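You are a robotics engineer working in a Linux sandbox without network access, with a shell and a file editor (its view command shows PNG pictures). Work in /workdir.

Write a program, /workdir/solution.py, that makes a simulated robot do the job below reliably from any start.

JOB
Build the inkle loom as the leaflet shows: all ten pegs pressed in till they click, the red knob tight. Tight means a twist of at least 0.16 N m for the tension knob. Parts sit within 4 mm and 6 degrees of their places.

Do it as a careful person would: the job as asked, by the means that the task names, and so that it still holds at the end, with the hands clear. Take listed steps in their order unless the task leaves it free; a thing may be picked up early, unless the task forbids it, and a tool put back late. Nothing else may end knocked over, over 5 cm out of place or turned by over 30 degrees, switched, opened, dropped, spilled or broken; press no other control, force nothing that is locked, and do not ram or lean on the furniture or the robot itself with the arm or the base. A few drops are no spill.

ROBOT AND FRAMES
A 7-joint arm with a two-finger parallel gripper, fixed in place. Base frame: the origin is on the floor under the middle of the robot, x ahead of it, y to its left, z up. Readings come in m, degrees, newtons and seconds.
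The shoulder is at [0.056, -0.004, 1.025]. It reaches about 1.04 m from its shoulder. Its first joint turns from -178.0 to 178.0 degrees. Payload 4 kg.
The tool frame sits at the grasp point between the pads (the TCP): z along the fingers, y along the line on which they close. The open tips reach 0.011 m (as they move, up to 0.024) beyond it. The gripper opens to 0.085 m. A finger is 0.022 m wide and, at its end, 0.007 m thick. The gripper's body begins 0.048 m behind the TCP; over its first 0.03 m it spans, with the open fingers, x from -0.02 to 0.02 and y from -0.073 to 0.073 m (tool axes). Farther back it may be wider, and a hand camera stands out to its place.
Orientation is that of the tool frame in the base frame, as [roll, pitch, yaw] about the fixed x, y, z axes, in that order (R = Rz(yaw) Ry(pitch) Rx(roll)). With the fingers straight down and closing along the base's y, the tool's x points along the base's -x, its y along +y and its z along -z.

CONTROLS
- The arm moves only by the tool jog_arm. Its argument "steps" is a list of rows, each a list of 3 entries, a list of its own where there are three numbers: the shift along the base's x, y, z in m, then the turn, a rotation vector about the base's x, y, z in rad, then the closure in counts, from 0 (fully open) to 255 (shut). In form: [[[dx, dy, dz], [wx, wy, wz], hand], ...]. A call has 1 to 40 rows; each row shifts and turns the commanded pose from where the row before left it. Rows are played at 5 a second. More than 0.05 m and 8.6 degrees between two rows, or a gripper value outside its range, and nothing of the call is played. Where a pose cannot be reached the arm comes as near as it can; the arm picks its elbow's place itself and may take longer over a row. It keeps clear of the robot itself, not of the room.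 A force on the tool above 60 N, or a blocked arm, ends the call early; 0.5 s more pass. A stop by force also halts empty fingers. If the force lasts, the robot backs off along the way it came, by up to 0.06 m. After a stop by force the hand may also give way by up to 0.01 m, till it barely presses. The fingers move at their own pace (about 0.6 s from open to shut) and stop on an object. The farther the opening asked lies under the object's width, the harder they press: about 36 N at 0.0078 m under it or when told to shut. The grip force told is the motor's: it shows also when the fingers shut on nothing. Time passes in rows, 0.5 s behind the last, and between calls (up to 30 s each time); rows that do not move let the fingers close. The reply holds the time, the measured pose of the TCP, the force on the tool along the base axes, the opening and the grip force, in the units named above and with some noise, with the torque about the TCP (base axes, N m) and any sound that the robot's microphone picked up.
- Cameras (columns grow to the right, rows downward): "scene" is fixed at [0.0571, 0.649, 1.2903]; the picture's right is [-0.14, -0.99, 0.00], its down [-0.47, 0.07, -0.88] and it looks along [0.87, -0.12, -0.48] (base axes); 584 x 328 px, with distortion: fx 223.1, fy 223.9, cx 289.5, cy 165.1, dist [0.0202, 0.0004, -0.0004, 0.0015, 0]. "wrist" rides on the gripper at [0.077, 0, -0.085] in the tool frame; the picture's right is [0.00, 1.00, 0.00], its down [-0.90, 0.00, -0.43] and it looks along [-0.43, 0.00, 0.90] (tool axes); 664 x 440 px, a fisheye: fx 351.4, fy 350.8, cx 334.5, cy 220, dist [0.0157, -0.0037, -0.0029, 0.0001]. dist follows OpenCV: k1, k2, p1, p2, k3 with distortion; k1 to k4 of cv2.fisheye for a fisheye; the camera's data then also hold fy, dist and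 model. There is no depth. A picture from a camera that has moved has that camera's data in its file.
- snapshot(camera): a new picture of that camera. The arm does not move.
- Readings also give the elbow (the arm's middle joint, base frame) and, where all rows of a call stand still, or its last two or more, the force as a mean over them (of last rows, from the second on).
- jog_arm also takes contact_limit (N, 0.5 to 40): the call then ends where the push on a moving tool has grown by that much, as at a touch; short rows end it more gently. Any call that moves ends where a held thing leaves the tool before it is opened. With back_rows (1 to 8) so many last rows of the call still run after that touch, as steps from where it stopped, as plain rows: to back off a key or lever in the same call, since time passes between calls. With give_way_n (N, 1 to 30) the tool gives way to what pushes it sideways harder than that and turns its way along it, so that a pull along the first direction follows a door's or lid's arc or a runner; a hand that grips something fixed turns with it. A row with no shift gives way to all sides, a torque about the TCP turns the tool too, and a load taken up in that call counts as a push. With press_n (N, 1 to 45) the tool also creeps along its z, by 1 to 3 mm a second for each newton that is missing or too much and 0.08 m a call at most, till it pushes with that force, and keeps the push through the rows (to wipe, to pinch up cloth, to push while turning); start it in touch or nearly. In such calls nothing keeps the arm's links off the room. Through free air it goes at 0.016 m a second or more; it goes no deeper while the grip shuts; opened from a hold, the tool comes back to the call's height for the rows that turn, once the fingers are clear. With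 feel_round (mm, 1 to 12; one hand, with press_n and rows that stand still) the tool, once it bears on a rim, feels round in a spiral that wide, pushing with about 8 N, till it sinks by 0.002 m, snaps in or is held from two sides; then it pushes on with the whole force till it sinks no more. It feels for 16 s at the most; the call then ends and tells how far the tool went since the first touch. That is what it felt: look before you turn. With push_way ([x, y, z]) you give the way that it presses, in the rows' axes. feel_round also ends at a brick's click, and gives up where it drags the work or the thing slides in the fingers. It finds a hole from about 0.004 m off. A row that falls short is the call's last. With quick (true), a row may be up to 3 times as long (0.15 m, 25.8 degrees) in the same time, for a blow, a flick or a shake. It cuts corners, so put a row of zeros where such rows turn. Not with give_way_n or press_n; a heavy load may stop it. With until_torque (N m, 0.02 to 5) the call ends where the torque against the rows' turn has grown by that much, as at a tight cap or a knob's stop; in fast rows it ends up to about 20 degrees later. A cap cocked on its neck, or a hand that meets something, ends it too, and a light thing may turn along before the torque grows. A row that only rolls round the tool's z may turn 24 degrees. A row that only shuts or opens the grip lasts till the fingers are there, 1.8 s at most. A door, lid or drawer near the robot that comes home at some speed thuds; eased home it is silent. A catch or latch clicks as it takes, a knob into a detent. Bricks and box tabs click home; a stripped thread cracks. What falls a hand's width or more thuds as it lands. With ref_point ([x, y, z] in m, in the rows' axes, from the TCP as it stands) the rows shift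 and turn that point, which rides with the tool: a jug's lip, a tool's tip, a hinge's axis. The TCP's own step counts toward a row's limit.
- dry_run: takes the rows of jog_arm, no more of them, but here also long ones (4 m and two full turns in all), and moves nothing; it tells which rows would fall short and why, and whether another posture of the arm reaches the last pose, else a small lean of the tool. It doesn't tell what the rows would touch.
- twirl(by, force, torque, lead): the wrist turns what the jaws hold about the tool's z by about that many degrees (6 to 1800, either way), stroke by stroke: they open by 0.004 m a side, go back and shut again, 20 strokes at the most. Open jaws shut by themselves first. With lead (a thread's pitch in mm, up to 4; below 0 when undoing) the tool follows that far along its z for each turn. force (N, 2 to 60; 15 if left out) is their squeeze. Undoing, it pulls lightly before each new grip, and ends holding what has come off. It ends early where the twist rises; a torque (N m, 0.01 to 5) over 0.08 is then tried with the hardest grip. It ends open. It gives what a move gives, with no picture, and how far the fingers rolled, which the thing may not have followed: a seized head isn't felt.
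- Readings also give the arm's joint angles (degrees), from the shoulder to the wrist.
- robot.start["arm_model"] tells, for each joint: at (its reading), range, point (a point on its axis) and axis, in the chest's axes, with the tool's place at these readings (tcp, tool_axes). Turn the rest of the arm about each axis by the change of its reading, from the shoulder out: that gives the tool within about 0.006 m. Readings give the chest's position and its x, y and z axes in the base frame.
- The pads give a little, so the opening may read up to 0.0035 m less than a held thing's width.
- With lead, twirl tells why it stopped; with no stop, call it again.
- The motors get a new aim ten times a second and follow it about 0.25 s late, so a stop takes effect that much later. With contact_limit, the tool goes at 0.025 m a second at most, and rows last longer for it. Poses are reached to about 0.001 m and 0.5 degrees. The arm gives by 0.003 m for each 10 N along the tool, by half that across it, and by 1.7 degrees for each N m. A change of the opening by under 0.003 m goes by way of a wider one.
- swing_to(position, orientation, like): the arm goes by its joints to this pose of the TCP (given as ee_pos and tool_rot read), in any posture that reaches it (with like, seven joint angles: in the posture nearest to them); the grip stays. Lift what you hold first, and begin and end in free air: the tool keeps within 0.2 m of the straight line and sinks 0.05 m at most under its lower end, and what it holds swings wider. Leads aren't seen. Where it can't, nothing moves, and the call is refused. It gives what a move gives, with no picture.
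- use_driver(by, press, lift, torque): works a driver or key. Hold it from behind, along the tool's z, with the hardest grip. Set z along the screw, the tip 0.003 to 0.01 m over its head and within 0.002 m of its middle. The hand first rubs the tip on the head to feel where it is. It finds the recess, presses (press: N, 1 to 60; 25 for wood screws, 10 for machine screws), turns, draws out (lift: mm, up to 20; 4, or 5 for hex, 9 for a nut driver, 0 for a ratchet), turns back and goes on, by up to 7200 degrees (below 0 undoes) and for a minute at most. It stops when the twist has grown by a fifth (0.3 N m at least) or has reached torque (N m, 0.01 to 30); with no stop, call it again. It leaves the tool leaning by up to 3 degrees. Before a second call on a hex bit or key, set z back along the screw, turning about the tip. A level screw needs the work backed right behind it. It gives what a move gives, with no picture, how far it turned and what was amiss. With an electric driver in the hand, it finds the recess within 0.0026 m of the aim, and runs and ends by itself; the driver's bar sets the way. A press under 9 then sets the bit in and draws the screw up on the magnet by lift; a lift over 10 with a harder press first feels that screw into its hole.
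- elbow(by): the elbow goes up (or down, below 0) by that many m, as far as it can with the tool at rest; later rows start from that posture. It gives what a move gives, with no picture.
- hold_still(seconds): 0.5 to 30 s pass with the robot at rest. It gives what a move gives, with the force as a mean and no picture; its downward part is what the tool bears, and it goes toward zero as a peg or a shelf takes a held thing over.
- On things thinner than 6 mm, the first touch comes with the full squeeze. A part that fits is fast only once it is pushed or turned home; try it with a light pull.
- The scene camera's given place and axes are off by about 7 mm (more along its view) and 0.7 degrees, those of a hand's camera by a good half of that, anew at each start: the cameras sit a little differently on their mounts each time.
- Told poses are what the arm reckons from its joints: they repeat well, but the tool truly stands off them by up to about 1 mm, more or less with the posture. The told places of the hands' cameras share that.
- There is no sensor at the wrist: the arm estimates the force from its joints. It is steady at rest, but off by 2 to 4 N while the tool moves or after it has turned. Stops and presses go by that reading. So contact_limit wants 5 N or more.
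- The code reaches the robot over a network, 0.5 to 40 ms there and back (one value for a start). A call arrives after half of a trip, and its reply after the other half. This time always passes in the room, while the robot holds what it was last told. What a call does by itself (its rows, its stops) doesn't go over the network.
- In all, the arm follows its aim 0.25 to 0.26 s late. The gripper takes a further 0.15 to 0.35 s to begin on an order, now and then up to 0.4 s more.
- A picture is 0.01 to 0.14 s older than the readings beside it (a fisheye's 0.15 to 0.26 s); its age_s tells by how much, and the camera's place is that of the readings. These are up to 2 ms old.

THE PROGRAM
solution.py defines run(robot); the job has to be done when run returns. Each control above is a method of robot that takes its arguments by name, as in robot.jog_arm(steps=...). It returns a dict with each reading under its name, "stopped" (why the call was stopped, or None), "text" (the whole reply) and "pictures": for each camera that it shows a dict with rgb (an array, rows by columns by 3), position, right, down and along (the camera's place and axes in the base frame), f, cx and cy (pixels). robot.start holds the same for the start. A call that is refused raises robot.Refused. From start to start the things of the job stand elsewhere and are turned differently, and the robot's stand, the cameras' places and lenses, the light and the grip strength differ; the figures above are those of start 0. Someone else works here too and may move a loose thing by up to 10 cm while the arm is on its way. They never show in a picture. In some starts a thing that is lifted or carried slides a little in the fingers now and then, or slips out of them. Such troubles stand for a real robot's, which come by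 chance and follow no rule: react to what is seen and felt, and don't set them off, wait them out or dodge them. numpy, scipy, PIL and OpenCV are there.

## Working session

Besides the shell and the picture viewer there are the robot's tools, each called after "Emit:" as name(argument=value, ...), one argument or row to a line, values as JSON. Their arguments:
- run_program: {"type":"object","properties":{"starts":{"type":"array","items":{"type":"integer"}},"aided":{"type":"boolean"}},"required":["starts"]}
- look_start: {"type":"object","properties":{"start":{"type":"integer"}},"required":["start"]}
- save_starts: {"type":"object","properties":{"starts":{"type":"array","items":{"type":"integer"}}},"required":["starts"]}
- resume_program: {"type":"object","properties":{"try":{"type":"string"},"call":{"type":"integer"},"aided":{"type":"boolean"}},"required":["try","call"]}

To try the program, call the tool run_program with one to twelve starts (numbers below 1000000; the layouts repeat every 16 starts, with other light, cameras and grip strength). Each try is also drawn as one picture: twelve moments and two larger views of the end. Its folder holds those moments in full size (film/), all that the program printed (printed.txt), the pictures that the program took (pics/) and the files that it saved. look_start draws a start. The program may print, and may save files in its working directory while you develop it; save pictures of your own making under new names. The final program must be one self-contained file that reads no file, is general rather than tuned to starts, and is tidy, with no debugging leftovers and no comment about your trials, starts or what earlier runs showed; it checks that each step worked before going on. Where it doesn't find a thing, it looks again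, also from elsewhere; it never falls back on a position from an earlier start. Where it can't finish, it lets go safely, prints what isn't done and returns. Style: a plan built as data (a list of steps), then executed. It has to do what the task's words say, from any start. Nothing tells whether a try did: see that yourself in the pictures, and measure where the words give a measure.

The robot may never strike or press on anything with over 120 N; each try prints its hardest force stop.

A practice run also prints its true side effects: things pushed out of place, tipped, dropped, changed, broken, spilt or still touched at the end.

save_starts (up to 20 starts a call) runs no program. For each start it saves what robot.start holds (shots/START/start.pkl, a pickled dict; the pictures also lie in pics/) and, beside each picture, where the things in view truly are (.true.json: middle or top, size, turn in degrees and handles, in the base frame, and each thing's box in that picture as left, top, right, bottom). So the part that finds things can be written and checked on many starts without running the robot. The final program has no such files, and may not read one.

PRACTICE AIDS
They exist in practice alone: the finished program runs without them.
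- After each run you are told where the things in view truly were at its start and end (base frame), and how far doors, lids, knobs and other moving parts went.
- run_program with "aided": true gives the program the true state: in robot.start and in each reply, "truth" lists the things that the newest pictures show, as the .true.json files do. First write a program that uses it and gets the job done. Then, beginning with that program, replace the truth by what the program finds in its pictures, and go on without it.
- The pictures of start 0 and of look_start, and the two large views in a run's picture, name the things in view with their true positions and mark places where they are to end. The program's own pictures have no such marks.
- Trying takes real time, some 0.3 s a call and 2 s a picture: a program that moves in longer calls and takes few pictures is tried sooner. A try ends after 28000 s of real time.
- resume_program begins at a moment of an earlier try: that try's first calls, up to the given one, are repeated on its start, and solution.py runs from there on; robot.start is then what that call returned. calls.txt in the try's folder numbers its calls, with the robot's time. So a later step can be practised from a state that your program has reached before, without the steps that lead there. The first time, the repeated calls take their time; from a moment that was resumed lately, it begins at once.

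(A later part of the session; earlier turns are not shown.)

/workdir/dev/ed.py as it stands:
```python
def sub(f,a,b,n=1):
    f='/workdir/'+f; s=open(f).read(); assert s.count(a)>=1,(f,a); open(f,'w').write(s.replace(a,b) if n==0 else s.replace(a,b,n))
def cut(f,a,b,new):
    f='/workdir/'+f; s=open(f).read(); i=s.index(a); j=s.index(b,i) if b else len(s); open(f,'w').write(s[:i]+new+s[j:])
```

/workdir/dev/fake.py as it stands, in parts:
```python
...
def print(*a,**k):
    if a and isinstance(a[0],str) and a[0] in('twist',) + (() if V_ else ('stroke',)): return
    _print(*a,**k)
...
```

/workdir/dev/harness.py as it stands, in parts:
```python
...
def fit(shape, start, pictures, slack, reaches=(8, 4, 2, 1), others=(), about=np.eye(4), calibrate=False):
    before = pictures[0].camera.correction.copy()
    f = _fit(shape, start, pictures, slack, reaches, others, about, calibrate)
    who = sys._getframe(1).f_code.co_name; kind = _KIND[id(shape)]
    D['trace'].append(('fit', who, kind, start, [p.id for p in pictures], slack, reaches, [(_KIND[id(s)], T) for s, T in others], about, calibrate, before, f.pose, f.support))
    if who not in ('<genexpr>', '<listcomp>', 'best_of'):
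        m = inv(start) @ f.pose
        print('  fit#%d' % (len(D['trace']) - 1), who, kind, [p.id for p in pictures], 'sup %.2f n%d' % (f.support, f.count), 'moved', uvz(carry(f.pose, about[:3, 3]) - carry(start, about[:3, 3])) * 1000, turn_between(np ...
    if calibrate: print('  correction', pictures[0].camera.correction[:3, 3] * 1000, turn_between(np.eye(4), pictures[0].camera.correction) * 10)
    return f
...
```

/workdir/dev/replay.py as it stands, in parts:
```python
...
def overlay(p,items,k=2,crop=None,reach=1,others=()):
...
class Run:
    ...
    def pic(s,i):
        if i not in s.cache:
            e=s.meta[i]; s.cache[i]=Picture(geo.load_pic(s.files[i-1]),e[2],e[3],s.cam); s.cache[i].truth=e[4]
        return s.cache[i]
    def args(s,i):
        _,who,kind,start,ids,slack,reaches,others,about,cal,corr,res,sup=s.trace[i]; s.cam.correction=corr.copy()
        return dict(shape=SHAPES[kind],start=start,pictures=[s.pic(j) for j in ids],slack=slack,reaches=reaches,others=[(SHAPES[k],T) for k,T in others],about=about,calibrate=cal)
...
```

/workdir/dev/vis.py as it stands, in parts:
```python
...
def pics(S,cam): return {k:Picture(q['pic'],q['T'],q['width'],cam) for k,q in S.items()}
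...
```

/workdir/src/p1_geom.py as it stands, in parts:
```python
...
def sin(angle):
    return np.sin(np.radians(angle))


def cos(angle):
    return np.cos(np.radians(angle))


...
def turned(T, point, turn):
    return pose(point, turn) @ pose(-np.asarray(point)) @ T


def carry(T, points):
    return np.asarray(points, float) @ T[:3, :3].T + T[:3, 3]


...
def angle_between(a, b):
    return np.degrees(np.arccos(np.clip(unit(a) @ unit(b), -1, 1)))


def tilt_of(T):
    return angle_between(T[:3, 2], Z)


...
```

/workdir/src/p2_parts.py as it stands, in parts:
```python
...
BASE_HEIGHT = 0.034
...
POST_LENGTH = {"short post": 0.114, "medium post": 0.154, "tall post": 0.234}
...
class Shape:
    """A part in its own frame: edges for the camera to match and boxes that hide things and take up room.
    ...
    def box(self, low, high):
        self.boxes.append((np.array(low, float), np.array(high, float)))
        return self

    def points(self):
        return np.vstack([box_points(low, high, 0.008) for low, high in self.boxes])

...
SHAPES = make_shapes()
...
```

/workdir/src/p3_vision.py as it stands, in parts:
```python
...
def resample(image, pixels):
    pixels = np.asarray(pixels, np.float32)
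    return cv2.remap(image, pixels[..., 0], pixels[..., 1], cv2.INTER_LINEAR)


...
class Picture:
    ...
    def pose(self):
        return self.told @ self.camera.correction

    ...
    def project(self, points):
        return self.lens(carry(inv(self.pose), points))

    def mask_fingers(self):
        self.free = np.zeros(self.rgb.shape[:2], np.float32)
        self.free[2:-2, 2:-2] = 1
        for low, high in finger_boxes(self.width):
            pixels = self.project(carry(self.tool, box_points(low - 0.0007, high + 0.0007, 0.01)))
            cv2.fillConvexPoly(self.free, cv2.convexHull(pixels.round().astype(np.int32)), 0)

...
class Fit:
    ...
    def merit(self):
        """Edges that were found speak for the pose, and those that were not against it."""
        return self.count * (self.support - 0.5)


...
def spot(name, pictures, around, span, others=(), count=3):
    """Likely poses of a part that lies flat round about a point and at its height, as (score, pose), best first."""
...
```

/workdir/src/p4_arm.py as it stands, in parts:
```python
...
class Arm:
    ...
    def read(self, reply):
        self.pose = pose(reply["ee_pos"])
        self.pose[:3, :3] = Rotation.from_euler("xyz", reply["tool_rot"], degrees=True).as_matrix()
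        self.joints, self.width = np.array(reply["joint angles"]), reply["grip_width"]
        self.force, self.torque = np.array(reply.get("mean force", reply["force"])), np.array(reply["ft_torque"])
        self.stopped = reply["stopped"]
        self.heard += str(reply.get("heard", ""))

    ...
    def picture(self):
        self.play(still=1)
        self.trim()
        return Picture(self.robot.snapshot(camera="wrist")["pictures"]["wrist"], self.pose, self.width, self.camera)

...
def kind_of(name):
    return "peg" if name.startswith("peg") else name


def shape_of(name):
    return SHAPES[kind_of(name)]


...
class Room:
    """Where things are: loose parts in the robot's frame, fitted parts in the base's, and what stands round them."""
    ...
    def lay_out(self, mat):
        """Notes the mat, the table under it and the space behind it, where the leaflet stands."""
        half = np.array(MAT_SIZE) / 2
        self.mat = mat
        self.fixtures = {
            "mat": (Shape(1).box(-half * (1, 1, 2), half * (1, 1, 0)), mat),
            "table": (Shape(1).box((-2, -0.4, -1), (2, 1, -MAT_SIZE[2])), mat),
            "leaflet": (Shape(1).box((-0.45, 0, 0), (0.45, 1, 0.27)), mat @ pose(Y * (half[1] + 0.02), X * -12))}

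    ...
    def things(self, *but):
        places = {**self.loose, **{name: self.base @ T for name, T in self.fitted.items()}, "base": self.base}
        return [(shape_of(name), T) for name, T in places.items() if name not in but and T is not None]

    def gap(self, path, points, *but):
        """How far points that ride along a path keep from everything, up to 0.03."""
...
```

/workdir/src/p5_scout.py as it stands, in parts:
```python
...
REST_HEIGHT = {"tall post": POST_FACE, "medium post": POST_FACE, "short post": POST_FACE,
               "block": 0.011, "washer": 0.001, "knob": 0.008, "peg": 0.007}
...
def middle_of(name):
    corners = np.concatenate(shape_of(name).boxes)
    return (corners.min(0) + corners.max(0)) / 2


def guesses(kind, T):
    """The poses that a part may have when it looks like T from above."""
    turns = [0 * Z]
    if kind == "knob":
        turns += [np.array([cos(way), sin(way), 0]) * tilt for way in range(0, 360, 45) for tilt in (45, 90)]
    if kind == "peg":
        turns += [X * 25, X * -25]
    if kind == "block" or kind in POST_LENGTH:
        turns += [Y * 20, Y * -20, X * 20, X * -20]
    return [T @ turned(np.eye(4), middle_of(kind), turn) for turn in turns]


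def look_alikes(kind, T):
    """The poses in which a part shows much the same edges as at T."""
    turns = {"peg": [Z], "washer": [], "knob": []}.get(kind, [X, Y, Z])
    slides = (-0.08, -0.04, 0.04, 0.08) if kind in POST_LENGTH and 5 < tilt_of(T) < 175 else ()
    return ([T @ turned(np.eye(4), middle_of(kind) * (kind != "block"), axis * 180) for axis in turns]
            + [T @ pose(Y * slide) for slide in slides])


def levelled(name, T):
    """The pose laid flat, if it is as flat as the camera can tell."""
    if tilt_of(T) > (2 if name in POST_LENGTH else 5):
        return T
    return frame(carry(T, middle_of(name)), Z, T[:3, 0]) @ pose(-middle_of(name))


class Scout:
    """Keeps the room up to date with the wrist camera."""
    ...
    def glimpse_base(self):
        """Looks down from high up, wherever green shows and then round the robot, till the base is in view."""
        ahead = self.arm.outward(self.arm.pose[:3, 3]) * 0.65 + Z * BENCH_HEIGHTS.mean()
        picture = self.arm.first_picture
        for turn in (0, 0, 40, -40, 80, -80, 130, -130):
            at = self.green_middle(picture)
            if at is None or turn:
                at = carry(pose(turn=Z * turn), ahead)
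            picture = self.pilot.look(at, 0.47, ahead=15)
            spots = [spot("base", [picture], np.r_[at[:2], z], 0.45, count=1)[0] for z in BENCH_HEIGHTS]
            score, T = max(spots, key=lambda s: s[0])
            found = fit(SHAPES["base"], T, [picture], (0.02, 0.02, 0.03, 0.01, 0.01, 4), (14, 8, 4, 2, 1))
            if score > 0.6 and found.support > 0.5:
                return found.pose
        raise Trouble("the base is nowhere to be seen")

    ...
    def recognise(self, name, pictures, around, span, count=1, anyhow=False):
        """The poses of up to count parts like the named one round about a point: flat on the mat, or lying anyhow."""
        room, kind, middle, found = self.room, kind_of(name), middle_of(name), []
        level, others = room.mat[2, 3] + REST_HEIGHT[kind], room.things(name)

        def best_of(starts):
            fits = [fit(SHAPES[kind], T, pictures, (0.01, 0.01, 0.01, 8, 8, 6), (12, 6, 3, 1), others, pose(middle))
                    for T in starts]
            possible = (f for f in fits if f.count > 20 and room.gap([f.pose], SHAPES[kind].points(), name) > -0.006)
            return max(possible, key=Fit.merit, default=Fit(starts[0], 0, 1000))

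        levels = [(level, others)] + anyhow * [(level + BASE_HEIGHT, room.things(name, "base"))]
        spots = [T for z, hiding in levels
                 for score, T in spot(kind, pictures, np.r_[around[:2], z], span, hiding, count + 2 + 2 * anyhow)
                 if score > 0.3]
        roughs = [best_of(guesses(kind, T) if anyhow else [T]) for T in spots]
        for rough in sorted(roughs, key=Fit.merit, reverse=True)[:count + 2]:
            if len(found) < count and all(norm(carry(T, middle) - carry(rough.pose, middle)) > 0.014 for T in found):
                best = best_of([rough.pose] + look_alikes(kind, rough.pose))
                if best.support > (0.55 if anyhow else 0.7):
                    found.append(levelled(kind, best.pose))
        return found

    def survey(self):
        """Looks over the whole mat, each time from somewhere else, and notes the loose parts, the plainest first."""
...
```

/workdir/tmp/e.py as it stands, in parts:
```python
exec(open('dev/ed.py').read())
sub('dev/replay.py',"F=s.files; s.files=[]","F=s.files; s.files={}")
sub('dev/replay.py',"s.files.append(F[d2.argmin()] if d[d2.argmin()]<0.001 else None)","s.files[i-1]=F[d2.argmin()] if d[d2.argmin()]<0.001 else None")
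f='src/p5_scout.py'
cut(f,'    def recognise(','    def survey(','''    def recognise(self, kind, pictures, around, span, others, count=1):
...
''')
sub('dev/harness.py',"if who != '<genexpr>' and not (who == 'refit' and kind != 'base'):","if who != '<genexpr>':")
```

View /workdir/tmp/a.png

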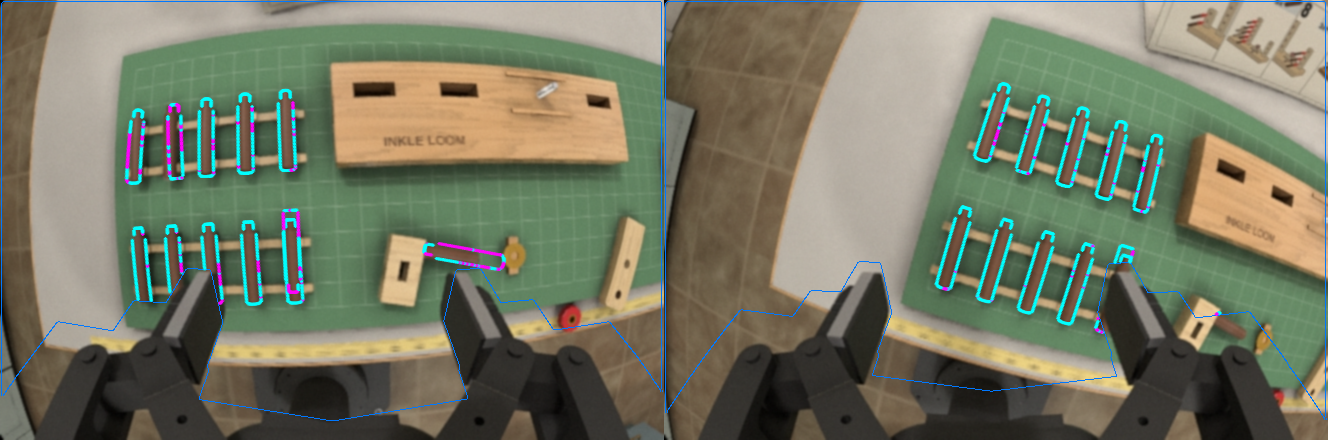

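```bash
cd /workdir; python3 - <<'E'
exec(open('dev/ed.py').read())
f='src/p5_scout.py'
cut(f,'        def best_of(starts):','        levels = [','''        def possible(f):
            """A part rests on something, and does not reach into anything."""
            return f.count > 20 and -0.006 < room.gap([f.pose], SHAPES[kind].points(), name) < 0.012

        def best_of(starts):
            fits = [fit(SHAPES[kind], T, pictures, (0.01, 0.01, 0.01, 8, 8, 6), reaches, others, pose(middle))
                    for T in starts for reaches in ((12, 6, 3, 1), (4, 3, 2, 1))]
            return max(filter(possible, fits), key=Fit.merit, default=Fit(starts[0], 0, 1000))

''')
E
sed -i 's/^\(            done.add(ids\[0\]);\)/\1 sys.stdout.flush();/' tmp/b.py
(timeout 560 python3 tmp/b.py -a 033_start61 033_start69 033_start71 034_start61 031_start48 031_start51 > tmp/o1.txt 2>&1 &  timeout 560 python3 tmp/b.py -a 034_start69 034_start71 034_start66 031_start56 027_start42 > tmp/o2.txt 2>&1; wait); cat tmp/o1.txt tmp/o2.txt | sed 's/  */ /g'
```

```text
033_start61 7 18s 16 16
 peg true [-390. -10. -22.] -45.0 90 | err 6 tilt 90
033_start61 22 21s 16 16
 peg true [-390. -10. -22.] -45.0 90 | err 16 tilt 90
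 false [('peg 4', array([-394., -5., -36.]))]
033_start69 7 20s 16 16
 peg true [-391. -10. -21.] -45.0 90 | err 12 tilt 90
 peg true [-349. -9. -21.] -45.0 90 | err 9 tilt 90
 false [('peg 8', array([-348., -12., -29.])), ('peg 9', array([-391., -22., -23.]))]
033_start69 22 25s 16 16
 peg true [-223. -9. -21.] -45.0 90 | err 42 tilt 90
 false [('peg 8', array([-263., -20., -35.]))]
033_start71 7 18s 16 16
 knob true [ 52. -225. -31.] 110.0 51 | err 2 tilt 59
033_start71 36 12s 15 15
 washer true [ 32. -70. -33.] 1.0 180 | err 1 tilt 0
 peg true [-390. -11. -22.] -45.0 90 | err 5 tilt 90
 knob true [ 53. -223. -31.] 110.0 51 | err 3 tilt 7
034_start61 7 11s 16 16
034_start61 22 21s 16 16
 peg true [-389. -11. -22.] -45.0 90 | err 8 tilt 90
 false [('peg 6', array([-388., -11., -14.]))]
034_start61 37 20s 16 16
034_start61 52 38s 16 15
 short post true [-31. -28. 7.] -30.0 0 | err 101 tilt 16
 tall post true [-117. 105. -5.] -16.0 16 | err 999 tilt 0
 false [('short post', array([-89., 55., 12.]))]
031_start48 7 14s 16 16
 knob true [ 158. -225. -32.] -57.0 46 | err 3 tilt 54
031_start51 7 11s 16 16
034_start69 7 22s 16 16
 peg true [-349. -9. -21.] -45.0 90 | err 12 tilt 90
 false [('peg 9', array([-348., -8., -33.]))]
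034_start69 20 20s 16 16
 peg true [-306. -9. -21.] -45.0 90 | err 15 tilt 90
 peg true [-265. -10. -21.] -45.0 90 | err 15 tilt 90
 peg true [-223. -9. -21.] -45.0 90 | err 9 tilt 90
 peg true [-390. -10. -21.] -45.0 90 | err 5 tilt 90
 false [('peg 2', array([-307., -5., -36.])), ('peg 7', array([-263., -5., -35.])), ('peg 9', array([-221., -8., -30.]))]
034_start69 40 23s 15 14
 medium post true [188. 116. -13.] -68.0 18 | err 999 tilt 0
 peg true [-390. -10. -21.] -45.0 90 | err 9 tilt 90
 false [('peg 4', array([-389., -8., -30.]))]
034_start69 53 32s 15 14
 tall post true [10. 59. 7.] -36.0 22 | err 62 tilt 158
 medium post true [188. 116. -13.] -68.0 18 | err 999 tilt 0
 peg true [-390. -9. -21.] -45.0 90 | err 7 tilt 90
 peg true [-349. -9. -21.] -45.0 90 | err 18 tilt 90
 peg true [-306. -9. -21.] -45.0 90 | err 18 tilt 90
 peg true [-264. -9. -21.] -45.0 90 | err 15 tilt 90
 peg true [-223. -9. -21.] -45.0 90 | err 15 tilt 90
 knob true [ 96. -236. -36.] -8.0 0 | err 1 tilt 7
 false [('peg 1', array([-311., -5., -38.])), ('peg 3', array([-355., -4., -38.])), ('peg 4', array([-223., -5., -36.])), ('peg 6', array([-267., -5., -36.])), ('tall post', array([21., 2., 28.]))]
034_start71 7 14s 16 15
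 peg true [-222. -140. -21.] -45.0 90 | err 42 tilt 90
 knob true [ 52. -225. -31.] 110.0 51 | err 999 tilt 0
 false [('peg 6', array([-348., -22., -22.]))]
034_start71 36 26s 16 16
034_start66 8 11s 16 16
034_start66 23 22s 16 15
 short post true [-131. -7. 56.] -62.0 90 | err 999 tilt 0
034_start66 43 22s 16 16
 short post true [-131. -7. 56.] -62.0 90 | err 183 tilt 161
 false [('short post', array([ 45., -33., 11.]))]
031_start56 7 11s 16 16
```

```bash
cd /workdir; python3 - <<'E'
exec(open('dev/ed.py').read())
f='src/p5_scout.py'
sub(f,'''            fits = [fit(SHAPES[kind], T, pictures, (0.01''','''            near = sorted(pictures, key=lambda picture: norm(picture.pose[:3, 3] - carry(starts[0], middle)))[:2]
            fits = [fit(SHAPES[kind], T, near, (0.01''')
sub('src/p4_arm.py','Shape(1).box(-half * (1, 1, 2), half * (1, 1, 0))','Shape(1).box((*-half[:2], -1), (*half[:2], 0))')
E
(timeout 560 python3 tmp/b.py -a 033_start61 033_start69 033_start71 034_start61 031_start48 031_start51 > tmp/o1.txt 2>&1 &  timeout 560 python3 tmp/b.py -a 034_start69 034_start71 034_start66 031_start56 027_start42 > tmp/o2.txt 2>&1; wait); cat tmp/o1.txt tmp/o2.txt | sed 's/  */ /g'
```

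```text
033_start61 7 9s 16 16
 knob true [ 166. -102. -26.] 28.0 0 | err 1 tilt 6
033_start61 22 16s 16 16
033_start69 7 8s 16 16
 knob true [ 96. -236. -36.] -8.0 0 | err 10 tilt 5
 false [('knob', array([ 100., -234., -28.]))]
033_start69 22 22s 16 16
 short post true [ 182. -177. -26.] 114.0 0 | err 142 tilt 0
 medium post true [311. -98. -26.] -45.0 0 | err 167 tilt 0
 knob true [ 97. -236. -36.] -8.0 0 | err 12 tilt 69
 false [('medium post', array([ 176., -196., -26.])), ('short post', array([ 312., -119., -27.])), ('knob', array([ 104., -231., -29.]))]
033_start71 7 10s 16 15
 knob true [ 52. -225. -31.] 110.0 51 | err 999 tilt 0
033_start71 36 8s 15 14
 washer true [ 32. -70. -33.] 1.0 180 | err 1 tilt 5
 knob true [ 53. -223. -31.] 110.0 51 | err 999 tilt 0
034_start61 7 8s 16 16
034_start61 22 14s 16 16
034_start61 37 14s 16 16
034_start61 52 22s 16 15
 short post true [-31. -28. 7.] -30.0 0 | err 101 tilt 16
 tall post true [-117. 105. -5.] -16.0 16 | err 999 tilt 0
 false [('short post', array([-89., 55., 12.]))]
031_start48 7 10s 16 16
 peg true [-390. -9. -22.] -45.0 90 | err 13 tilt 90
 false [('peg 2', array([-390., -22., -22.]))]
031_start51 7 10s 16 16
034_start69 7 9s 16 16
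 knob true [ 97. -236. -37.] -8.0 0 | err 12 tilt 0
 false [('knob', array([ 101., -232., -26.]))]
034_start69 20 11s 16 16
 knob true [ 97. -236. -37.] -8.0 0 | err 8 tilt 0
 false [('knob', array([ 101., -233., -30.]))]
034_start69 40 15s 15 14
 medium post true [188. 116. -13.] -68.0 18 | err 999 tilt 0
034_start69 53 19s 15 15
 tall post true [10. 59. 7.] -36.0 22 | err 61 tilt 158
 medium post true [188. 116. -13.] -68.0 18 | err 418 tilt 6
 knob true [ 96. -236. -36.] -8.0 0 | err 1 tilt 6
 false [('tall post', array([21., 3., 27.])), ('medium post', array([ 188., -302., -27.]))]
034_start71 7 10s 16 16
 knob true [ 52. -225. -31.] 110.0 51 | err 3 tilt 71
034_start71 36 16s 16 16
 knob true [ 52. -225. -31.] 110.0 51 | err 29 tilt 73
 false [('knob', array([ 55., -212., -4.]))]
034_start66 8 8s 16 16
 knob true [ 8. -212. -28.] -154.0 0 | err 4 tilt 13
034_start66 23 14s 16 16
 short post true [-131. -7. 56.] -62.0 90 | err 255 tilt 164
 false [('short post', array([120., 16., 17.]))]
034_start66 43 16s 16 16
 short post true [-131. -7. 56.] -62.0 90 | err 274 tilt 158
 medium post true [122. -64. 1.] -38.0 158 | err 271 tilt 20
 knob true [ 7. -212. -28.] -154.0 0 | err 3 tilt 8
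 false [('short post', array([126., -82., -4.])), ('medium post', array([ 141., -331., -34.]))]
031_start56 7 8s 16 16
 knob true [234. -0. -25.] -171.0 0 | err 2 tilt 8
```

```bash
cd /workdir; python3 - <<'E'
exec(open('dev/ed.py').read())
f='src/p5_scout.py'
sub(f,"carry(starts[0], middle)))[:2]","carry(starts[0], middle)))[:3]")
cut(f,'        spots = [T for z, hiding in levels','        return found\n','''        spots = [(score, best_of(guesses(kind, T) if anyhow else [T])) for z, hiding in levels
                 for score, T in spot(kind, pictures, np.r_[around[:2], z], span, hiding, count + 2 + 2 * anyhow)
                 if score > 0.3]
        for _, rough in sorted(spots, key=lambda s: s[0] / 2 + s[1].support, reverse=True)[:count + 2]:
            if len(found) < count and all(norm(carry(T, middle) - carry(rough.pose, middle)) > 0.014 for T in found):
                best = best_of([rough.pose] + look_alikes(kind, rough.pose))
                if best.support > (0.55 if anyhow else 0.7):
                    found.append(levelled(kind, best.pose))
''')
E
sed -n '/    def recognise/,/    def survey/p' src/p5_scout.py
(timeout 560 python3 tmp/b.py -a 033_start61 033_start69 033_start71 034_start61 031_start48 031_start51 > tmp/o1.txt 2>&1 &  timeout 560 python3 tmp/b.py -a 034_start69 034_start71 034_start66 031_start56 027_start42 > tmp/o2.txt 2>&1; wait); cat tmp/o1.txt tmp/o2.txt | sed 's/  */ /g'
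```

```text
    def recognise(self, name, pictures, around, span, count=1, anyhow=False):
        """The poses of up to count parts like the named one round about a point: flat on the mat, or lying anyhow."""
        room, kind, middle, found = self.room, kind_of(name), middle_of(name), []
        level, others = room.mat[2, 3] + REST_HEIGHT[kind], room.things(name)

        def possible(f):
            """A part rests on something, and does not reach into anything."""
            return f.count > 20 and -0.006 < room.gap([f.pose], SHAPES[kind].points(), name) < 0.012

        def best_of(starts):
            near = sorted(pictures, key=lambda picture: norm(picture.pose[:3, 3] - carry(starts[0], middle)))[:3]
            fits = [fit(SHAPES[kind], T, near, (0.01, 0.01, 0.01, 8, 8, 6), reaches, others, pose(middle))
                    for T in starts for reaches in ((12, 6, 3, 1), (4, 3, 2, 1))]
            return max(filter(possible, fits), key=Fit.merit, default=Fit(starts[0], 0, 1000))

        levels = [(level, others)] + anyhow * [(level + BASE_HEIGHT, room.things(name, "base"))]
        spots = [(score, best_of(guesses(kind, T) if anyhow else [T])) for z, hiding in levels
                 for score, T in spot(kind, pictures, np.r_[around[:2], z], span, hiding, count + 2 + 2 * anyhow)
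                 if score > 0.3]
        for _, rough in sorted(spots, key=lambda s: s[0] / 2 + s[1].support, reverse=True)[:count + 2]:
            if len(found) < count and all(norm(carry(T, middle) - carry(rough.pose, middle)) > 0.014 for T in found):
                best = best_of([rough.pose] + look_alikes(kind, rough.pose))
                if best.support > (0.55 if anyhow else 0.7):
                    found.append(levelled(kind, best.pose))
        return found

    def survey(self):
033_start61 7 13s 16 16
 peg true [-390. -10. -22.] -45.0 90 | err 6 tilt 90
 knob true [ 166. -102. -26.] 28.0 0 | err 2 tilt 7
033_start61 22 17s 16 16
 peg true [-390. -10. -22.] -45.0 90 | err 7 tilt 90
033_start69 7 13s 16 16
 knob true [ 96. -236. -36.] -8.0 0 | err 10 tilt 5
 false [('knob', array([ 100., -234., -28.]))]
033_start69 22 23s 16 16
 peg true [-390. -10. -20.] -45.0 90 | err 7 tilt 90
 peg true [-265. -10. -21.] -45.0 90 | err 41 tilt 90
 peg true [-223. -9. -21.] -45.0 90 | err 10 tilt 90
 false [('peg 8', array([-221., -7., -30.])), ('peg 9', array([-388., -22., -14.]))]
033_start71 7 13s 16 16
 knob true [ 52. -225. -31.] 110.0 51 | err 2 tilt 59
033_start71 36 11s 15 15
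 washer true [ 32. -70. -33.] 1.0 180 | err 1 tilt 5
 peg true [-390. -11. -22.] -45.0 90 | err 5 tilt 90
 knob true [ 53. -223. -31.] 110.0 51 | err 2 tilt 62
034_start61 7 10s 16 16
034_start61 22 17s 16 16
 peg true [-389. -11. -22.] -45.0 90 | err 8 tilt 90
 false [('peg 9', array([-388., -11., -14.]))]
034_start61 37 17s 16 16
034_start61 52 27s 16 14
 short post true [-31. -28. 7.] -30.0 0 | err 999 tilt 0
 tall post true [-117. 105. -5.] -16.0 16 | err 305 tilt 0
 medium post true [ 105. -143. -27.] 38.0 0 | err 199 tilt 0
 washer true [ 9. -151. -25.] -45.0 0 | err 999 tilt 0
 false [('tall post', array([ 66., -137., -24.])), ('medium post', array([-36., -8., 8.]))]
031_start48 7 12s 16 16
031_start51 7 10s 16 16
034_start69 7 10s 16 16
 knob true [ 97. -236. -37.] -8.0 0 | err 12 tilt 0
 false [('knob', array([ 101., -232., -26.]))]
034_start69 20 16s 16 16
 peg true [-223. -9. -21.] -45.0 90 | err 10 tilt 90
 peg true [-390. -10. -21.] -45.0 90 | err 7 tilt 90
 false [('peg 5', array([-221., -6., -30.]))]
034_start69 40 18s 15 14
 medium post true [188. 116. -13.] -68.0 18 | err 999 tilt 0
 peg true [-390. -10. -21.] -45.0 90 | err 9 tilt 90
 false [('peg 8', array([-389., -8., -30.]))]
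034_start69 53 30s 15 14
 tall post true [10. 59. 7.] -36.0 22 | err 61 tilt 158
 medium post true [188. 116. -13.] -68.0 18 | err 999 tilt 0
 peg true [-390. -9. -21.] -45.0 90 | err 7 tilt 90
 peg true [-349. -9. -21.] -45.0 90 | err 19 tilt 90
 peg true [-264. -9. -21.] -45.0 90 | err 16 tilt 90
 peg true [-223. -9. -21.] -45.0 90 | err 13 tilt 90
 knob true [ 96. -236. -36.] -8.0 0 | err 1 tilt 9
 false [('tall post', array([21., 2., 27.])), ('peg 7', array([-339., -15., -6.])), ('peg 8', array([-261., -16., -7.])), ('peg 9', array([-221., -13., -9.]))]
034_start71 7 13s 16 15
 knob true [ 52. -225. -31.] 110.0 51 | err 999 tilt 0
034_start71 36 21s 16 16
 short post true [ 197. -103. -26.] 75.0 0 | err 163 tilt 26
 medium post true [182. 73. -3.] -53.0 26 | err 170 tilt 3
 knob true [ 52. -225. -31.] 110.0 51 | err 9 tilt 53
 false [('medium post', array([214., -93., -26.])), ('short post', array([179., 56., 5.])), ('knob', array([ 53., -228., -22.]))]
034_start66 8 10s 16 16
 knob true [ 8. -212. -28.] -154.0 0 | err 3 tilt 6
034_start66 23 19s 16 15
 short post true [-131. -7. 56.] -62.0 90 | err 999 tilt 0
034_start66 43 18s 16 16
 short post true [-131. -7. 56.] -62.0 90 | err 186 tilt 156
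 false [('short post', array([ 48., -31., 9.]))]
031_start56 7 10s 16 16
```

```bash
cd /workdir; python3 - <<'E'
exec(open('dev/ed.py').read())
f='src/p5_scout.py'
cut(f,'def guesses','def levelled','''def guesses(kind, T, anyhow):
    """The poses that a part may have when it looks like T from above."""
    turns = [0 * Z]
    if kind == "knob":
        turns += [np.array([cos(way), sin(way), 0]) * tilt for way in range(0, 360, 45) for tilt in (45, 90)]
    elif anyhow and kind != "washer":
        turns += [X * 22, X * -22] + [Y * 20, Y * -20] * (kind != "peg")
    return [T @ turned(np.eye(4), middle_of(kind), turn) for turn in turns]


def look_alikes(name, T):
    """The parts that may show much the same edges as the named one at T, each with the poses in which it does."""
    turns = [0 * Z] + {"peg": [Z], "washer": [], "knob": []}.get(kind_of(name), [X, Y, Z])
    ends = {name: [T]}
    if name in POST_LENGTH:
        ends = {other: [T @ pose(Y * slide) for slide in {0, POST_LENGTH[name] - length}]
                for other, length in POST_LENGTH.items()}
    return {other: [P @ turned(np.eye(4), middle_of(other) * (other != "block"), axis * 180)
                    for P in poses for axis in turns] for other, poses in ends.items()}


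''')
cut(f,'    def recognise(self','    def survey(self','''    def best_fit(self, name, starts, pictures):
        """Fits a part from several starts, in the two nearest pictures; it must rest on something and in nothing."""
        shape, middle, others = shape_of(name), middle_of(name), self.room.things(name)
        at = carry(starts[0], middle)
        near = sorted(pictures, key=lambda picture: norm(picture.pose[:3, 3] - at) + (not picture.shows(at)))[:2]
        fits = [fit(shape, T, near, (0.01, 0.01, 0.01, 8, 8, 6), reaches, others, pose(middle))
                for T in starts for reaches in ((12, 6, 3, 1), (4, 3, 2, 1))]
        for found in sorted(fits, key=Fit.merit, reverse=True):
            if found.count > 20 and -0.006 < self.room.gap([found.pose], shape.points(), name) < 0.012:
                return found
        return Fit(starts[0], 0, 1000)

    def recognise(self, name, pictures, around, span, count=1, anyhow=False):
        """The poses of up to count parts like the named one round about a point: flat on the mat, or lying anyhow.

        Where a post turns out to be another than the one looked for, that is noted.
        """
        room, kind, middle, found = self.room, kind_of(name), middle_of(name), []
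        level = room.mat[2, 3] + REST_HEIGHT[kind]
        levels = [(level, room.things(name))] + anyhow * [(level + BASE_HEIGHT, room.things(name, "base"))]
        spots = [(score / 2, self.best_fit(name, guesses(kind, T, anyhow), pictures)) for z, hiding in levels
                 for score, T in spot(kind, pictures, np.r_[around[:2], z], span, hiding, count + 2 + 2 * anyhow)
                 if score > 0.3]
        for likeness, rough in sorted(spots, key=lambda s: s[0] + s[1].support, reverse=True)[:count + 2]:
            if len(found) < count and all(norm(carry(T, middle) - carry(rough.pose, middle)) > 0.014 for T in found):
                fits = {other: self.best_fit(other, starts, pictures)
                        for other, starts in look_alikes(name, rough.pose).items() if other not in room.fitted}
                other = max(fits, key=lambda other: fits[other].merit())
                if likeness + fits[other].support > (0.85 if anyhow else 1.1):
                    if other == name:
                        found.append(levelled(name, fits[name].pose))
                    else:
                        room.loose.setdefault(other, levelled(other, fits[other].pose))
        return found

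''')
sub('src/p3_vision.py','    def mask_fingers(self):','''    def shows(self, point):
        return resample(self.free, self.project(point)[None, None]).min() > 0.9

    def mask_fingers(self):''')
sub('dev/harness.py',"'best_of'","'best_fit'")
E
(timeout 560 python3 tmp/b.py -a 033_start61 033_start69 033_start71 034_start61 031_start48 031_start51 > tmp/o1.txt 2>&1 &  timeout 560 python3 tmp/b.py -a 034_start69 034_start71 034_start66 031_start56 027_start42 > tmp/o2.txt 2>&1; wait); cat tmp/o1.txt tmp/o2.txt | sed 's/  */ /g'
```

```text
033_start61 7 11s 16 16
 knob true [ 166. -102. -26.] 28.0 0 | err 1 tilt 6
033_start61 22 17s 16 16
033_start69 7 11s 16 16
033_start69 22 16s 16 16
 knob true [ 97. -236. -36.] -8.0 0 | err 12 tilt 69
 false [('knob', array([ 104., -231., -29.]))]
033_start71 7 13s 16 15
 knob true [ 52. -225. -31.] 110.0 51 | err 999 tilt 0
033_start71 36 11s 15 14
 washer true [ 32. -70. -33.] 1.0 180 | err 1 tilt 5
 knob true [ 53. -223. -31.] 110.0 51 | err 999 tilt 0
034_start61 7 11s 16 16
034_start61 22 19s 16 16
034_start61 37 19s 16 16
034_start61 52 22s 16 15
 short post true [-31. -28. 7.] -30.0 0 | err 101 tilt 16
 tall post true [-117. 105. -5.] -16.0 16 | err 999 tilt 0
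 false [('short post', array([-89., 55., 12.]))]
031_start48 7 13s 16 16
031_start51 7 12s 16 16
034_start69 7 11s 16 16
034_start69 20 11s 16 16
 knob true [ 97. -236. -37.] -8.0 0 | err 8 tilt 0
 false [('knob', array([ 101., -233., -30.]))]
034_start69 40 18s 15 14
 medium post true [188. 116. -13.] -68.0 18 | err 999 tilt 0
034_start69 53 21s 15 14
 tall post true [10. 59. 7.] -36.0 22 | err 999 tilt 0
 medium post true [188. 116. -13.] -68.0 18 | err 192 tilt 158
 knob true [ 96. -236. -36.] -8.0 0 | err 5 tilt 9
 false [('medium post', array([15., 37., 14.]))]
034_start71 7 13s 16 16
 knob true [ 52. -225. -31.] 110.0 51 | err 3 tilt 71
034_start71 36 20s 16 16
034_start66 8 11s 16 16
 knob true [ 8. -212. -28.] -154.0 0 | err 4 tilt 13
034_start66 23 21s 16 15
 short post true [-131. -7. 56.] -62.0 90 | err 999 tilt 0
034_start66 43 23s 16 15
 short post true [-131. -7. 56.] -62.0 90 | err 999 tilt 0
 knob true [ 7. -212. -28.] -154.0 0 | err 3 tilt 8
031_start56 7 11s 16 16
 knob true [234. -0. -25.] -171.0 0 | err 2 tilt 8
```

```bash
cd /workdir; cat > tmp/d.py <<'E'
exec(open('/workdir/dev/replay.py').read())
np.set_printoptions(precision=0,suppress=True)
R=Run(sys.argv[1]); first=int(sys.argv[2]); kinds=sys.argv[3].split(','); pre=sys.argv[4].split(',') if len(sys.argv)>4 else []
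i=[k for k,e in enumerate(R.trace) if e[0]=='fit' and e[1]=='find_base'][0]; a=R.args(i); ids=R.trace[i][4]
if len(ids)==5: a['pictures']=[R.pic(j) for j in ids[1:]+[ids[-1]+2,ids[-1]+4]]
base=fit(**a).pose; mat=base@pose((0,-0.05,-BASE_HEIGHT)); pics=[R.pic(j) for j in range(first,first+5)]; base=fit(SHAPES['base'],base,pics,(0.004,0.004,0.001,0.15,0.15,2)).pose
sc=Scout.__new__(Scout); sc.room=Room(base=base); sc.room.lay_out(mat); P=[]
for k in pre: sc.room.loose[k]=sc.recognise(k,pics,mat[:3,3],0.58)[0]
_b=Scout.best_fit; _f=fit; LOG=[]
def fit(*a,**k): LOG.append(_f(*a,**k)); return LOG[-1]
def bf(self,name,starts,pictures):
    LOG.clear(); f=_b(self,name,starts,pictures); g=max(LOG,key=Fit.merit); P.append((SHAPES[name],g.pose)); B=lambda T: carry(inv(base)@T,middle_of(name))*1000
    print(name,len(starts),B(starts[0]),'->',B(f.pose),'t%.0f s%.2f n%d'%(tilt_of(f.pose),f.support,f.count),'' if g is f else ('| refused',B(g.pose),'t%.0f s%.2f n%d gap %.1f'%(tilt_of(g.pose),g.support,g.count,1000*self.room.gap([g.pose],SHAPES[name].points(),name)))); return f
Scout.best_fit=bf
for k in kinds: print(len(sc.recognise(k,pics,mat[:3,3],0.58,1,True)))
cv2.imwrite('tmp/a.png',np.hstack([overlay(p,P[:1],1,None,1) for p in pics[1:3]])[...,::-1])
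E
python3 tmp/d.py 034_start61 52 'short post' 'medium post'| sed 's/  */ /g';python3 tmp/d.py 034_start69 40 'medium post' 'tall post'| sed 's/  */ /g'; python3 tmp/d.py 033_start71 7 knob | sed 's/  */ /g'
```

```text
short post 5 [-174. -209. -27.] -> [-171. -209. -26.] t17 s0.43 n345 
short post 5 [-131. 137. -26.] -> [-131. 137. -26.] t0 s0.00 n1000 ('| refused', array([-126., 122., -10.]), 't16 s0.77 n371 gap -25.7')
short post 5 [-145. 162. -26.] -> [-145. 162. -26.] t0 s0.00 n1000 ('| refused', array([-145., 157., -22.]), 't17 s0.86 n441 gap -25.4')
short post 5 [-115. 111. -26.] -> [-115. 111. -26.] t0 s0.00 n1000 ('| refused', array([-107., 87., 1.]), 't16 s0.78 n462 gap -6.2')
short post 5 [-161. 185. -26.] -> [-161. 185. -26.] t0 s0.00 n1000 ('| refused', array([-164., 191., -35.]), 't21 s0.62 n390 gap -27.4')
short post 5 [-31. -27. 8.] -> [-31. -27. 8.] t0 s0.90 n473 
short post 5 [-91. 57. 8.] -> [-89. 55. 12.] t16 s0.90 n490 
short post 5 [-108. 82. 8.] -> [-106. 79. 16.] t28 s0.39 n500 ('| refused', array([-108., 89., 1.]), 't17 s0.78 n458 gap -8.0')
short post 5 [-130. 110. 8.] -> [-130. 110. 8.] t0 s0.00 n1000 ('| refused', array([-125., 121., -10.]), 't16 s0.77 n392 gap -26.2')
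short post 5 [-121. -33. 8.] -> [-120. -36. 25.] t9 s0.38 n520 ('| refused', array([-117., -32., -8.]), 't9 s0.67 n301 gap -16.5')
short post 4 [-31. -27. 8.] -> [-31. -27. 8.] t0 s0.89 n473 
medium post 8 [-36. -8. 8.] -> [-36. -7. 8.] t1 s0.68 n620 
tall post 8 [-46. 31. 8.] -> [-16. -85. 9.] t179 s0.56 n575 ('| refused', array([-46., 31., 9.]), 't1 s0.57 n780 gap -7.1')
1
medium post 5 [188. 120. -26.] -> [188. 120. -26.] t0 s0.00 n1000 ('| refused', array([188., 114., -13.]), 't18 s0.84 n551 gap -18.9')
medium post 5 [202. 145. -26.] -> [202. 145. -26.] t0 s0.00 n1000 ('| refused', array([202., 148., -26.]), 't19 s0.66 n501 gap -19.3')
medium post 5 [175. 90. -26.] -> [175. 90. -26.] t0 s0.00 n1000 ('| refused', array([174., 81., -1.]), 't19 s0.67 n601 gap -19.0')
medium post 5 [-123. -198. -26.] -> [-121. -198. -9.] t29 s0.35 n474 
medium post 5 [-109. -135. -26.] -> [-107. -131. -9.] t29 s0.35 n568 
medium post 5 [191. 99. 8.] -> [191. 99. 8.] t0 s0.00 n1000 ('| refused', array([188., 113., -12.]), 't18 s0.80 n559 gap -19.5')
medium post 5 [207. 122. 8.] -> [207. 122. 8.] t0 s0.00 n1000 ('| refused', array([202., 149., -26.]), 't18 s0.66 n712 gap -18.9')
medium post 5 [175. 72. 8.] -> [175. 72. 8.] t0 s0.00 n1000 ('| refused', array([173., 79., 0.]), 't19 s0.61 n607 gap -16.7')
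medium post 5 [159. 21. 8.] -> [158. 25. 10.] t16 s0.19 n607 ('| refused', array([161., 32., -2.]), 't31 s0.32 n356 gap -16.3')
medium post 5 [ 98. -30. 8.] -> [ 94. -30. 13.] t22 s0.30 n690 ('| refused', array([ 99., -31., -3.]), 't4 s0.41 n626 gap -12.9')
short post 8 [-117. -178. -9.] -> [-117. -178. -8.] t151 s0.51 n315 
medium post 4 [-121. -198. -9.] -> [-122. -198. -8.] t151 s0.45 n352 
tall post 8 [-130. -237. -9.] -> [-130. -237. -7.] t151 s0.45 n352 
short post 8 [-103. -112. -9.] -> [-110. -147. -9.] t151 s0.44 n324 
medium post 4 [-107. -131. -9.] -> [-107. -130. -9.] t151 s0.37 n424 
tall post 8 [-115. -170. -9.] -> [-114. -164. -9.] t151 s0.31 n491 ('| refused', array([-97., -88., -9.]), 't151 s0.34 n481 gap -16.2')
short post 8 [ 74. -30. 14.] -> [115. -30. 11.] t157 s0.35 n372 ('| refused', array([ 67., -34., 43.]), 't159 s0.48 n399 gap 26.5')
medium post 4 [ 94. -30. 13.] -> [ 96. -32. 25.] t157 s0.44 n400 
tall post 8 [134. -30. 11.] -> [ 52. -31. 24.] t161 s0.43 n656 
0
knob 17 [ 54. -222. -26.] -> [ 54. -222. -26.] t77 s0.75 n209 
knob 17 [ 67. -210. 8.] -> [ 63. -223. -2.] t94 s0.39 n200 ('| refused', array([ 66., -210., 3.]), 't84 s0.68 n98 gap 14.5')
knob 1 [ 54. -222. -26.] -> [ 53. -224. -28.] t70 s0.70 n77 ('| refused', array([ 53., -224., -28.]), 't70 s0.73 n77 gap -6.2')
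1
```

View /workdir/tmp/a.png

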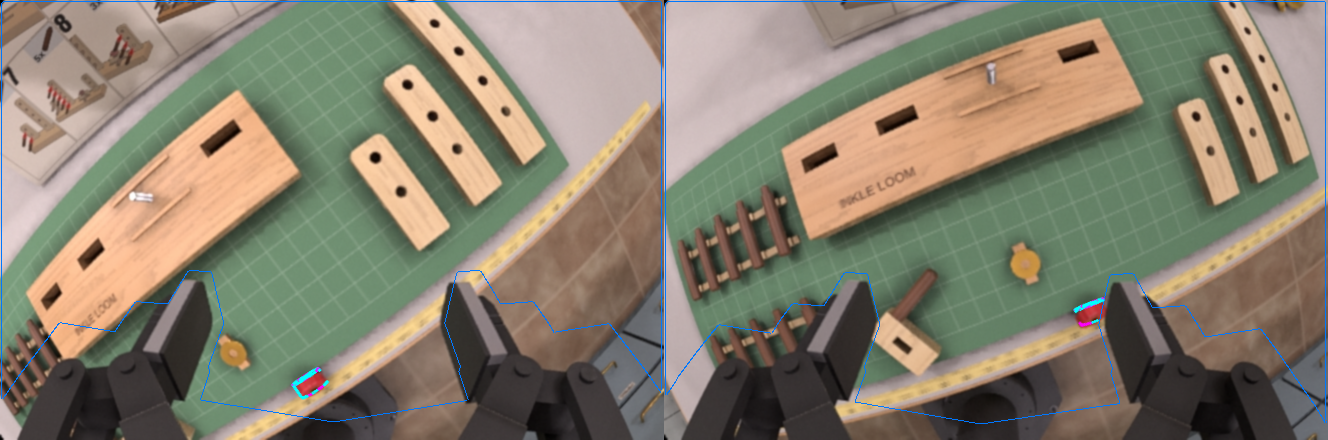

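```bash
cd /workdir; python3 - <<'E'
exec(open('dev/ed.py').read())
f='src/p5_scout.py'
sub(f,'if found.count > 20 and -0.006 < self.room.gap([found.pose], shape.points(), name) < 0.012:','if found.count > 20 and abs(self.room.gap([found.pose], shape.points(), name, "leaflet")) < 0.012:')
E
(timeout 560 python3 tmp/b.py -a 033_start61 033_start69 033_start71 034_start61 031_start48 031_start51 > tmp/o1.txt 2>&1 &  timeout 560 python3 tmp/b.py -a 034_start69 034_start71 034_start66 031_start56 027_start42 > tmp/o2.txt 2>&1; wait); cat tmp/o1.txt tmp/o2.txt | sed 's/  */ /g'
```

```text
033_start61 7 11s 16 16
 knob true [ 166. -102. -26.] 28.0 0 | err 1 tilt 6
033_start61 22 18s 16 16
033_start69 7 11s 16 16
033_start69 22 17s 16 16
 knob true [ 97. -236. -36.] -8.0 0 | err 12 tilt 69
 false [('knob', array([ 104., -231., -29.]))]
033_start71 7 14s 16 16
 knob true [ 52. -225. -31.] 110.0 51 | err 3 tilt 110
033_start71 36 10s 15 15
 washer true [ 32. -70. -33.] 1.0 180 | err 1 tilt 5
 knob true [ 53. -223. -31.] 110.0 51 | err 2 tilt 106
034_start61 7 12s 16 16
034_start61 22 20s 16 16
034_start61 37 19s 16 16
034_start61 52 26s 16 16
031_start48 7 11s 16 16
 knob true [ 158. -225. -32.] -57.0 46 | err 4 tilt 73
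031_start51 7 11s 16 16
 short post true [ 180. -227. -28.] -124.0 17 | err 2 tilt 159
034_start69 7 11s 16 16
034_start69 20 11s 16 16
 knob true [ 97. -236. -37.] -8.0 0 | err 8 tilt 0
 false [('knob', array([ 101., -233., -30.]))]
034_start69 40 9s 15 15
034_start69 53 22s 15 14
 tall post true [10. 59. 7.] -36.0 22 | err 999 tilt 0
 medium post true [188. 116. -13.] -68.0 18 | err 192 tilt 158
 peg true [-265. -139. -21.] -45.0 90 | err 16 tilt 90
 knob true [ 96. -236. -36.] -8.0 0 | err 5 tilt 9
 false [('peg 7', array([-267., -141., -37.])), ('medium post', array([15., 37., 14.]))]
034_start71 7 14s 16 16
 knob true [ 52. -225. -31.] 110.0 51 | err 2 tilt 109
034_start71 36 20s 16 16
 knob true [ 52. -225. -31.] 110.0 51 | err 3 tilt 74
034_start66 8 11s 16 16
 knob true [ 8. -212. -28.] -154.0 0 | err 4 tilt 13
034_start66 23 22s 16 15
 short post true [-131. -7. 56.] -62.0 90 | err 999 tilt 0
034_start66 43 24s 16 15
 short post true [-131. -7. 56.] -62.0 90 | err 999 tilt 0
 knob true [ 7. -212. -28.] -154.0 0 | err 3 tilt 8
031_start56 7 11s 16 16
 knob true [234. -0. -25.] -171.0 0 | err 2 tilt 8
```

```bash
cd /workdir; cat > tmp/e.py <<'E'
exec(open('/workdir/dev/replay.py').read())
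import time
np.set_printoptions(precision=1,suppress=True)
TN={'block':'tension block','washer':'brass washer','knob':'tension knob','peg':'warp peg'}; MID={'block':(0,-0.030,0),'peg':(0,-0.0295,0)}
for name in sys.argv[1:]:
    R=Run(name); n=0; t0=time.time()
    for e in R.trace:
        if e[0]=='recognise' and len(e[2])==2 and all(R.files[i-1] for i in e[2]):
            _,kind,ids,around,span,others,count,mat,corr,found=e; R.cam.correction=corr.copy(); pics=[R.pic(i) for i in ids]
            sc=Scout.__new__(Scout); sc.room=Room(base=[T for k,T in others if k=='base'][0]); sc.room.lay_out(mat)
            sc.room.loose={(k if k!='peg' else 'peg %d'%i):T for i,(k,T) in enumerate(others) if k!='base'}
            ts=[t for p in pics for t in p.truth if t['name']==TN.get(kind,kind)]
            if not ts: continue
            F=sc.recognise(kind,pics,around,span); how='flat' if F else 'anyhow'; F=F or sc.recognise(kind,pics,around,span,anyhow=True); n+=1
            if not F: print(name,ids,kind,'NOT FOUND',len(found)); continue
            f=fit(SHAPES[kind],F[0],pics,(0.005,0.005,0.005,5,5,5),(8,4,2,1),sc.room.things(kind),pose(middle_of(kind))); P=levelled(kind,f.pose)
            c=carry(P,MID.get(kind,middle_of(kind))); t=min(ts,key=lambda t:norm(c-t['centre'])); err=norm(c-t['centre'])*1000
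            dy=(np.degrees(np.arctan2(P[1,0],P[0,0]))-t['yaw']+180)%360-180
            if kind=='peg' and found: dy=angle_between(P[:3,1],found[0][:3,1])
            dt=min(abs(tilt_of(P)-t['tilt']),abs(180-tilt_of(P)-t['tilt']) if kind in('knob','washer') else 99) if kind!='peg' else 0
            if err>2.6 or dt>3 or (abs(dy)>3 and kind not in('knob','washer')) or how!='flat': print(name,ids,kind,how,'err %.1f dyaw %.0f tilt %.0f/%.0f sup %.2f'%(err,dy,tilt_of(P),t['tilt'],f.support))
    print(name,n,'%.0fs'%(time.time()-t0),flush=True)
E
(timeout 560 python3 tmp/e.py 031_start48 031_start51 034_start61 034_start71 033_start61 027_start29 > tmp/o1.txt 2>&1 &  timeout 560 python3 tmp/e.py 031_start56 031_start58 034_start69 034_start66 033_start71 027_start32 > tmp/o2.txt 2>&1; wait); cat tmp/o1.txt tmp/o2.txt | sed 's/  */ /g'
```

```text
031_start48 [22, 23] knob flat err 1.5 dyaw 44 tilt 50/45 sup 0.69
031_start48 22 28s
031_start51 [74, 75] peg flat err 8.5 dyaw 174 tilt 6/90 sup 0.67
031_start51 [89, 90] peg flat err 5.1 dyaw 0 tilt 0/90 sup 0.72
031_start51 19 22s
034_start61 [46, 47] tall post anyhow err 40.4 dyaw 0 tilt 0/0 sup 0.75
034_start61 6 24s
034_start71 [30, 31] medium post NOT FOUND 1
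034_start71 [55, 56] tall post anyhow err 4.3 dyaw 180 tilt 151/0 sup 0.64
034_start71 8 42s
033_start61 [20, 21] block anyhow err 1.3 dyaw -0 tilt 0/5 sup 0.85
033_start61 [28, 29] block NOT FOUND 0
033_start61 [56, 57] block NOT FOUND 0
033_start61 4 8s
027_start29 21 25s
031_start56 [26, 27] knob flat err 0.5 dyaw 171 tilt 5/0 sup 0.82
031_start56 [104, 105] peg flat err 3.1 dyaw 0 tilt 0/90 sup 0.83
031_start56 18 19s
031_start58 [26, 27] knob anyhow err 2.3 dyaw -123 tilt 46/43 sup 0.63
031_start58 [75, 76] tall post flat err 2.7 dyaw -1 tilt 3/4 sup 0.95
031_start58 22 31s
034_start69 [58, 59] tall post anyhow err 40.7 dyaw 0 tilt 22/22 sup 0.76
034_start69 [71, 72] tall post anyhow err 41.6 dyaw -0 tilt 22/22 sup 0.73
034_start69 [87, 88] tall post anyhow err 1.8 dyaw 0 tilt 22/22 sup 0.98
034_start69 [91, 92] tall post anyhow err 2.3 dyaw 0 tilt 22/22 sup 0.90
034_start69 [98, 99] tall post anyhow err 3.5 dyaw 0 tilt 21/22 sup 0.95
034_start69 11 71s
034_start66 11 28s
033_start71 6 3s
027_start32 [21, 22] knob anyhow err 8.6 dyaw 40 tilt 54/45 sup 0.55
027_start32 [27, 28] knob anyhow err 9.4 dyaw 39 tilt 55/45 sup 0.55
027_start32 [123, 124] peg anyhow err 5.2 dyaw 0 tilt 0/90 sup 0.69
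027_start32 22 32s
```

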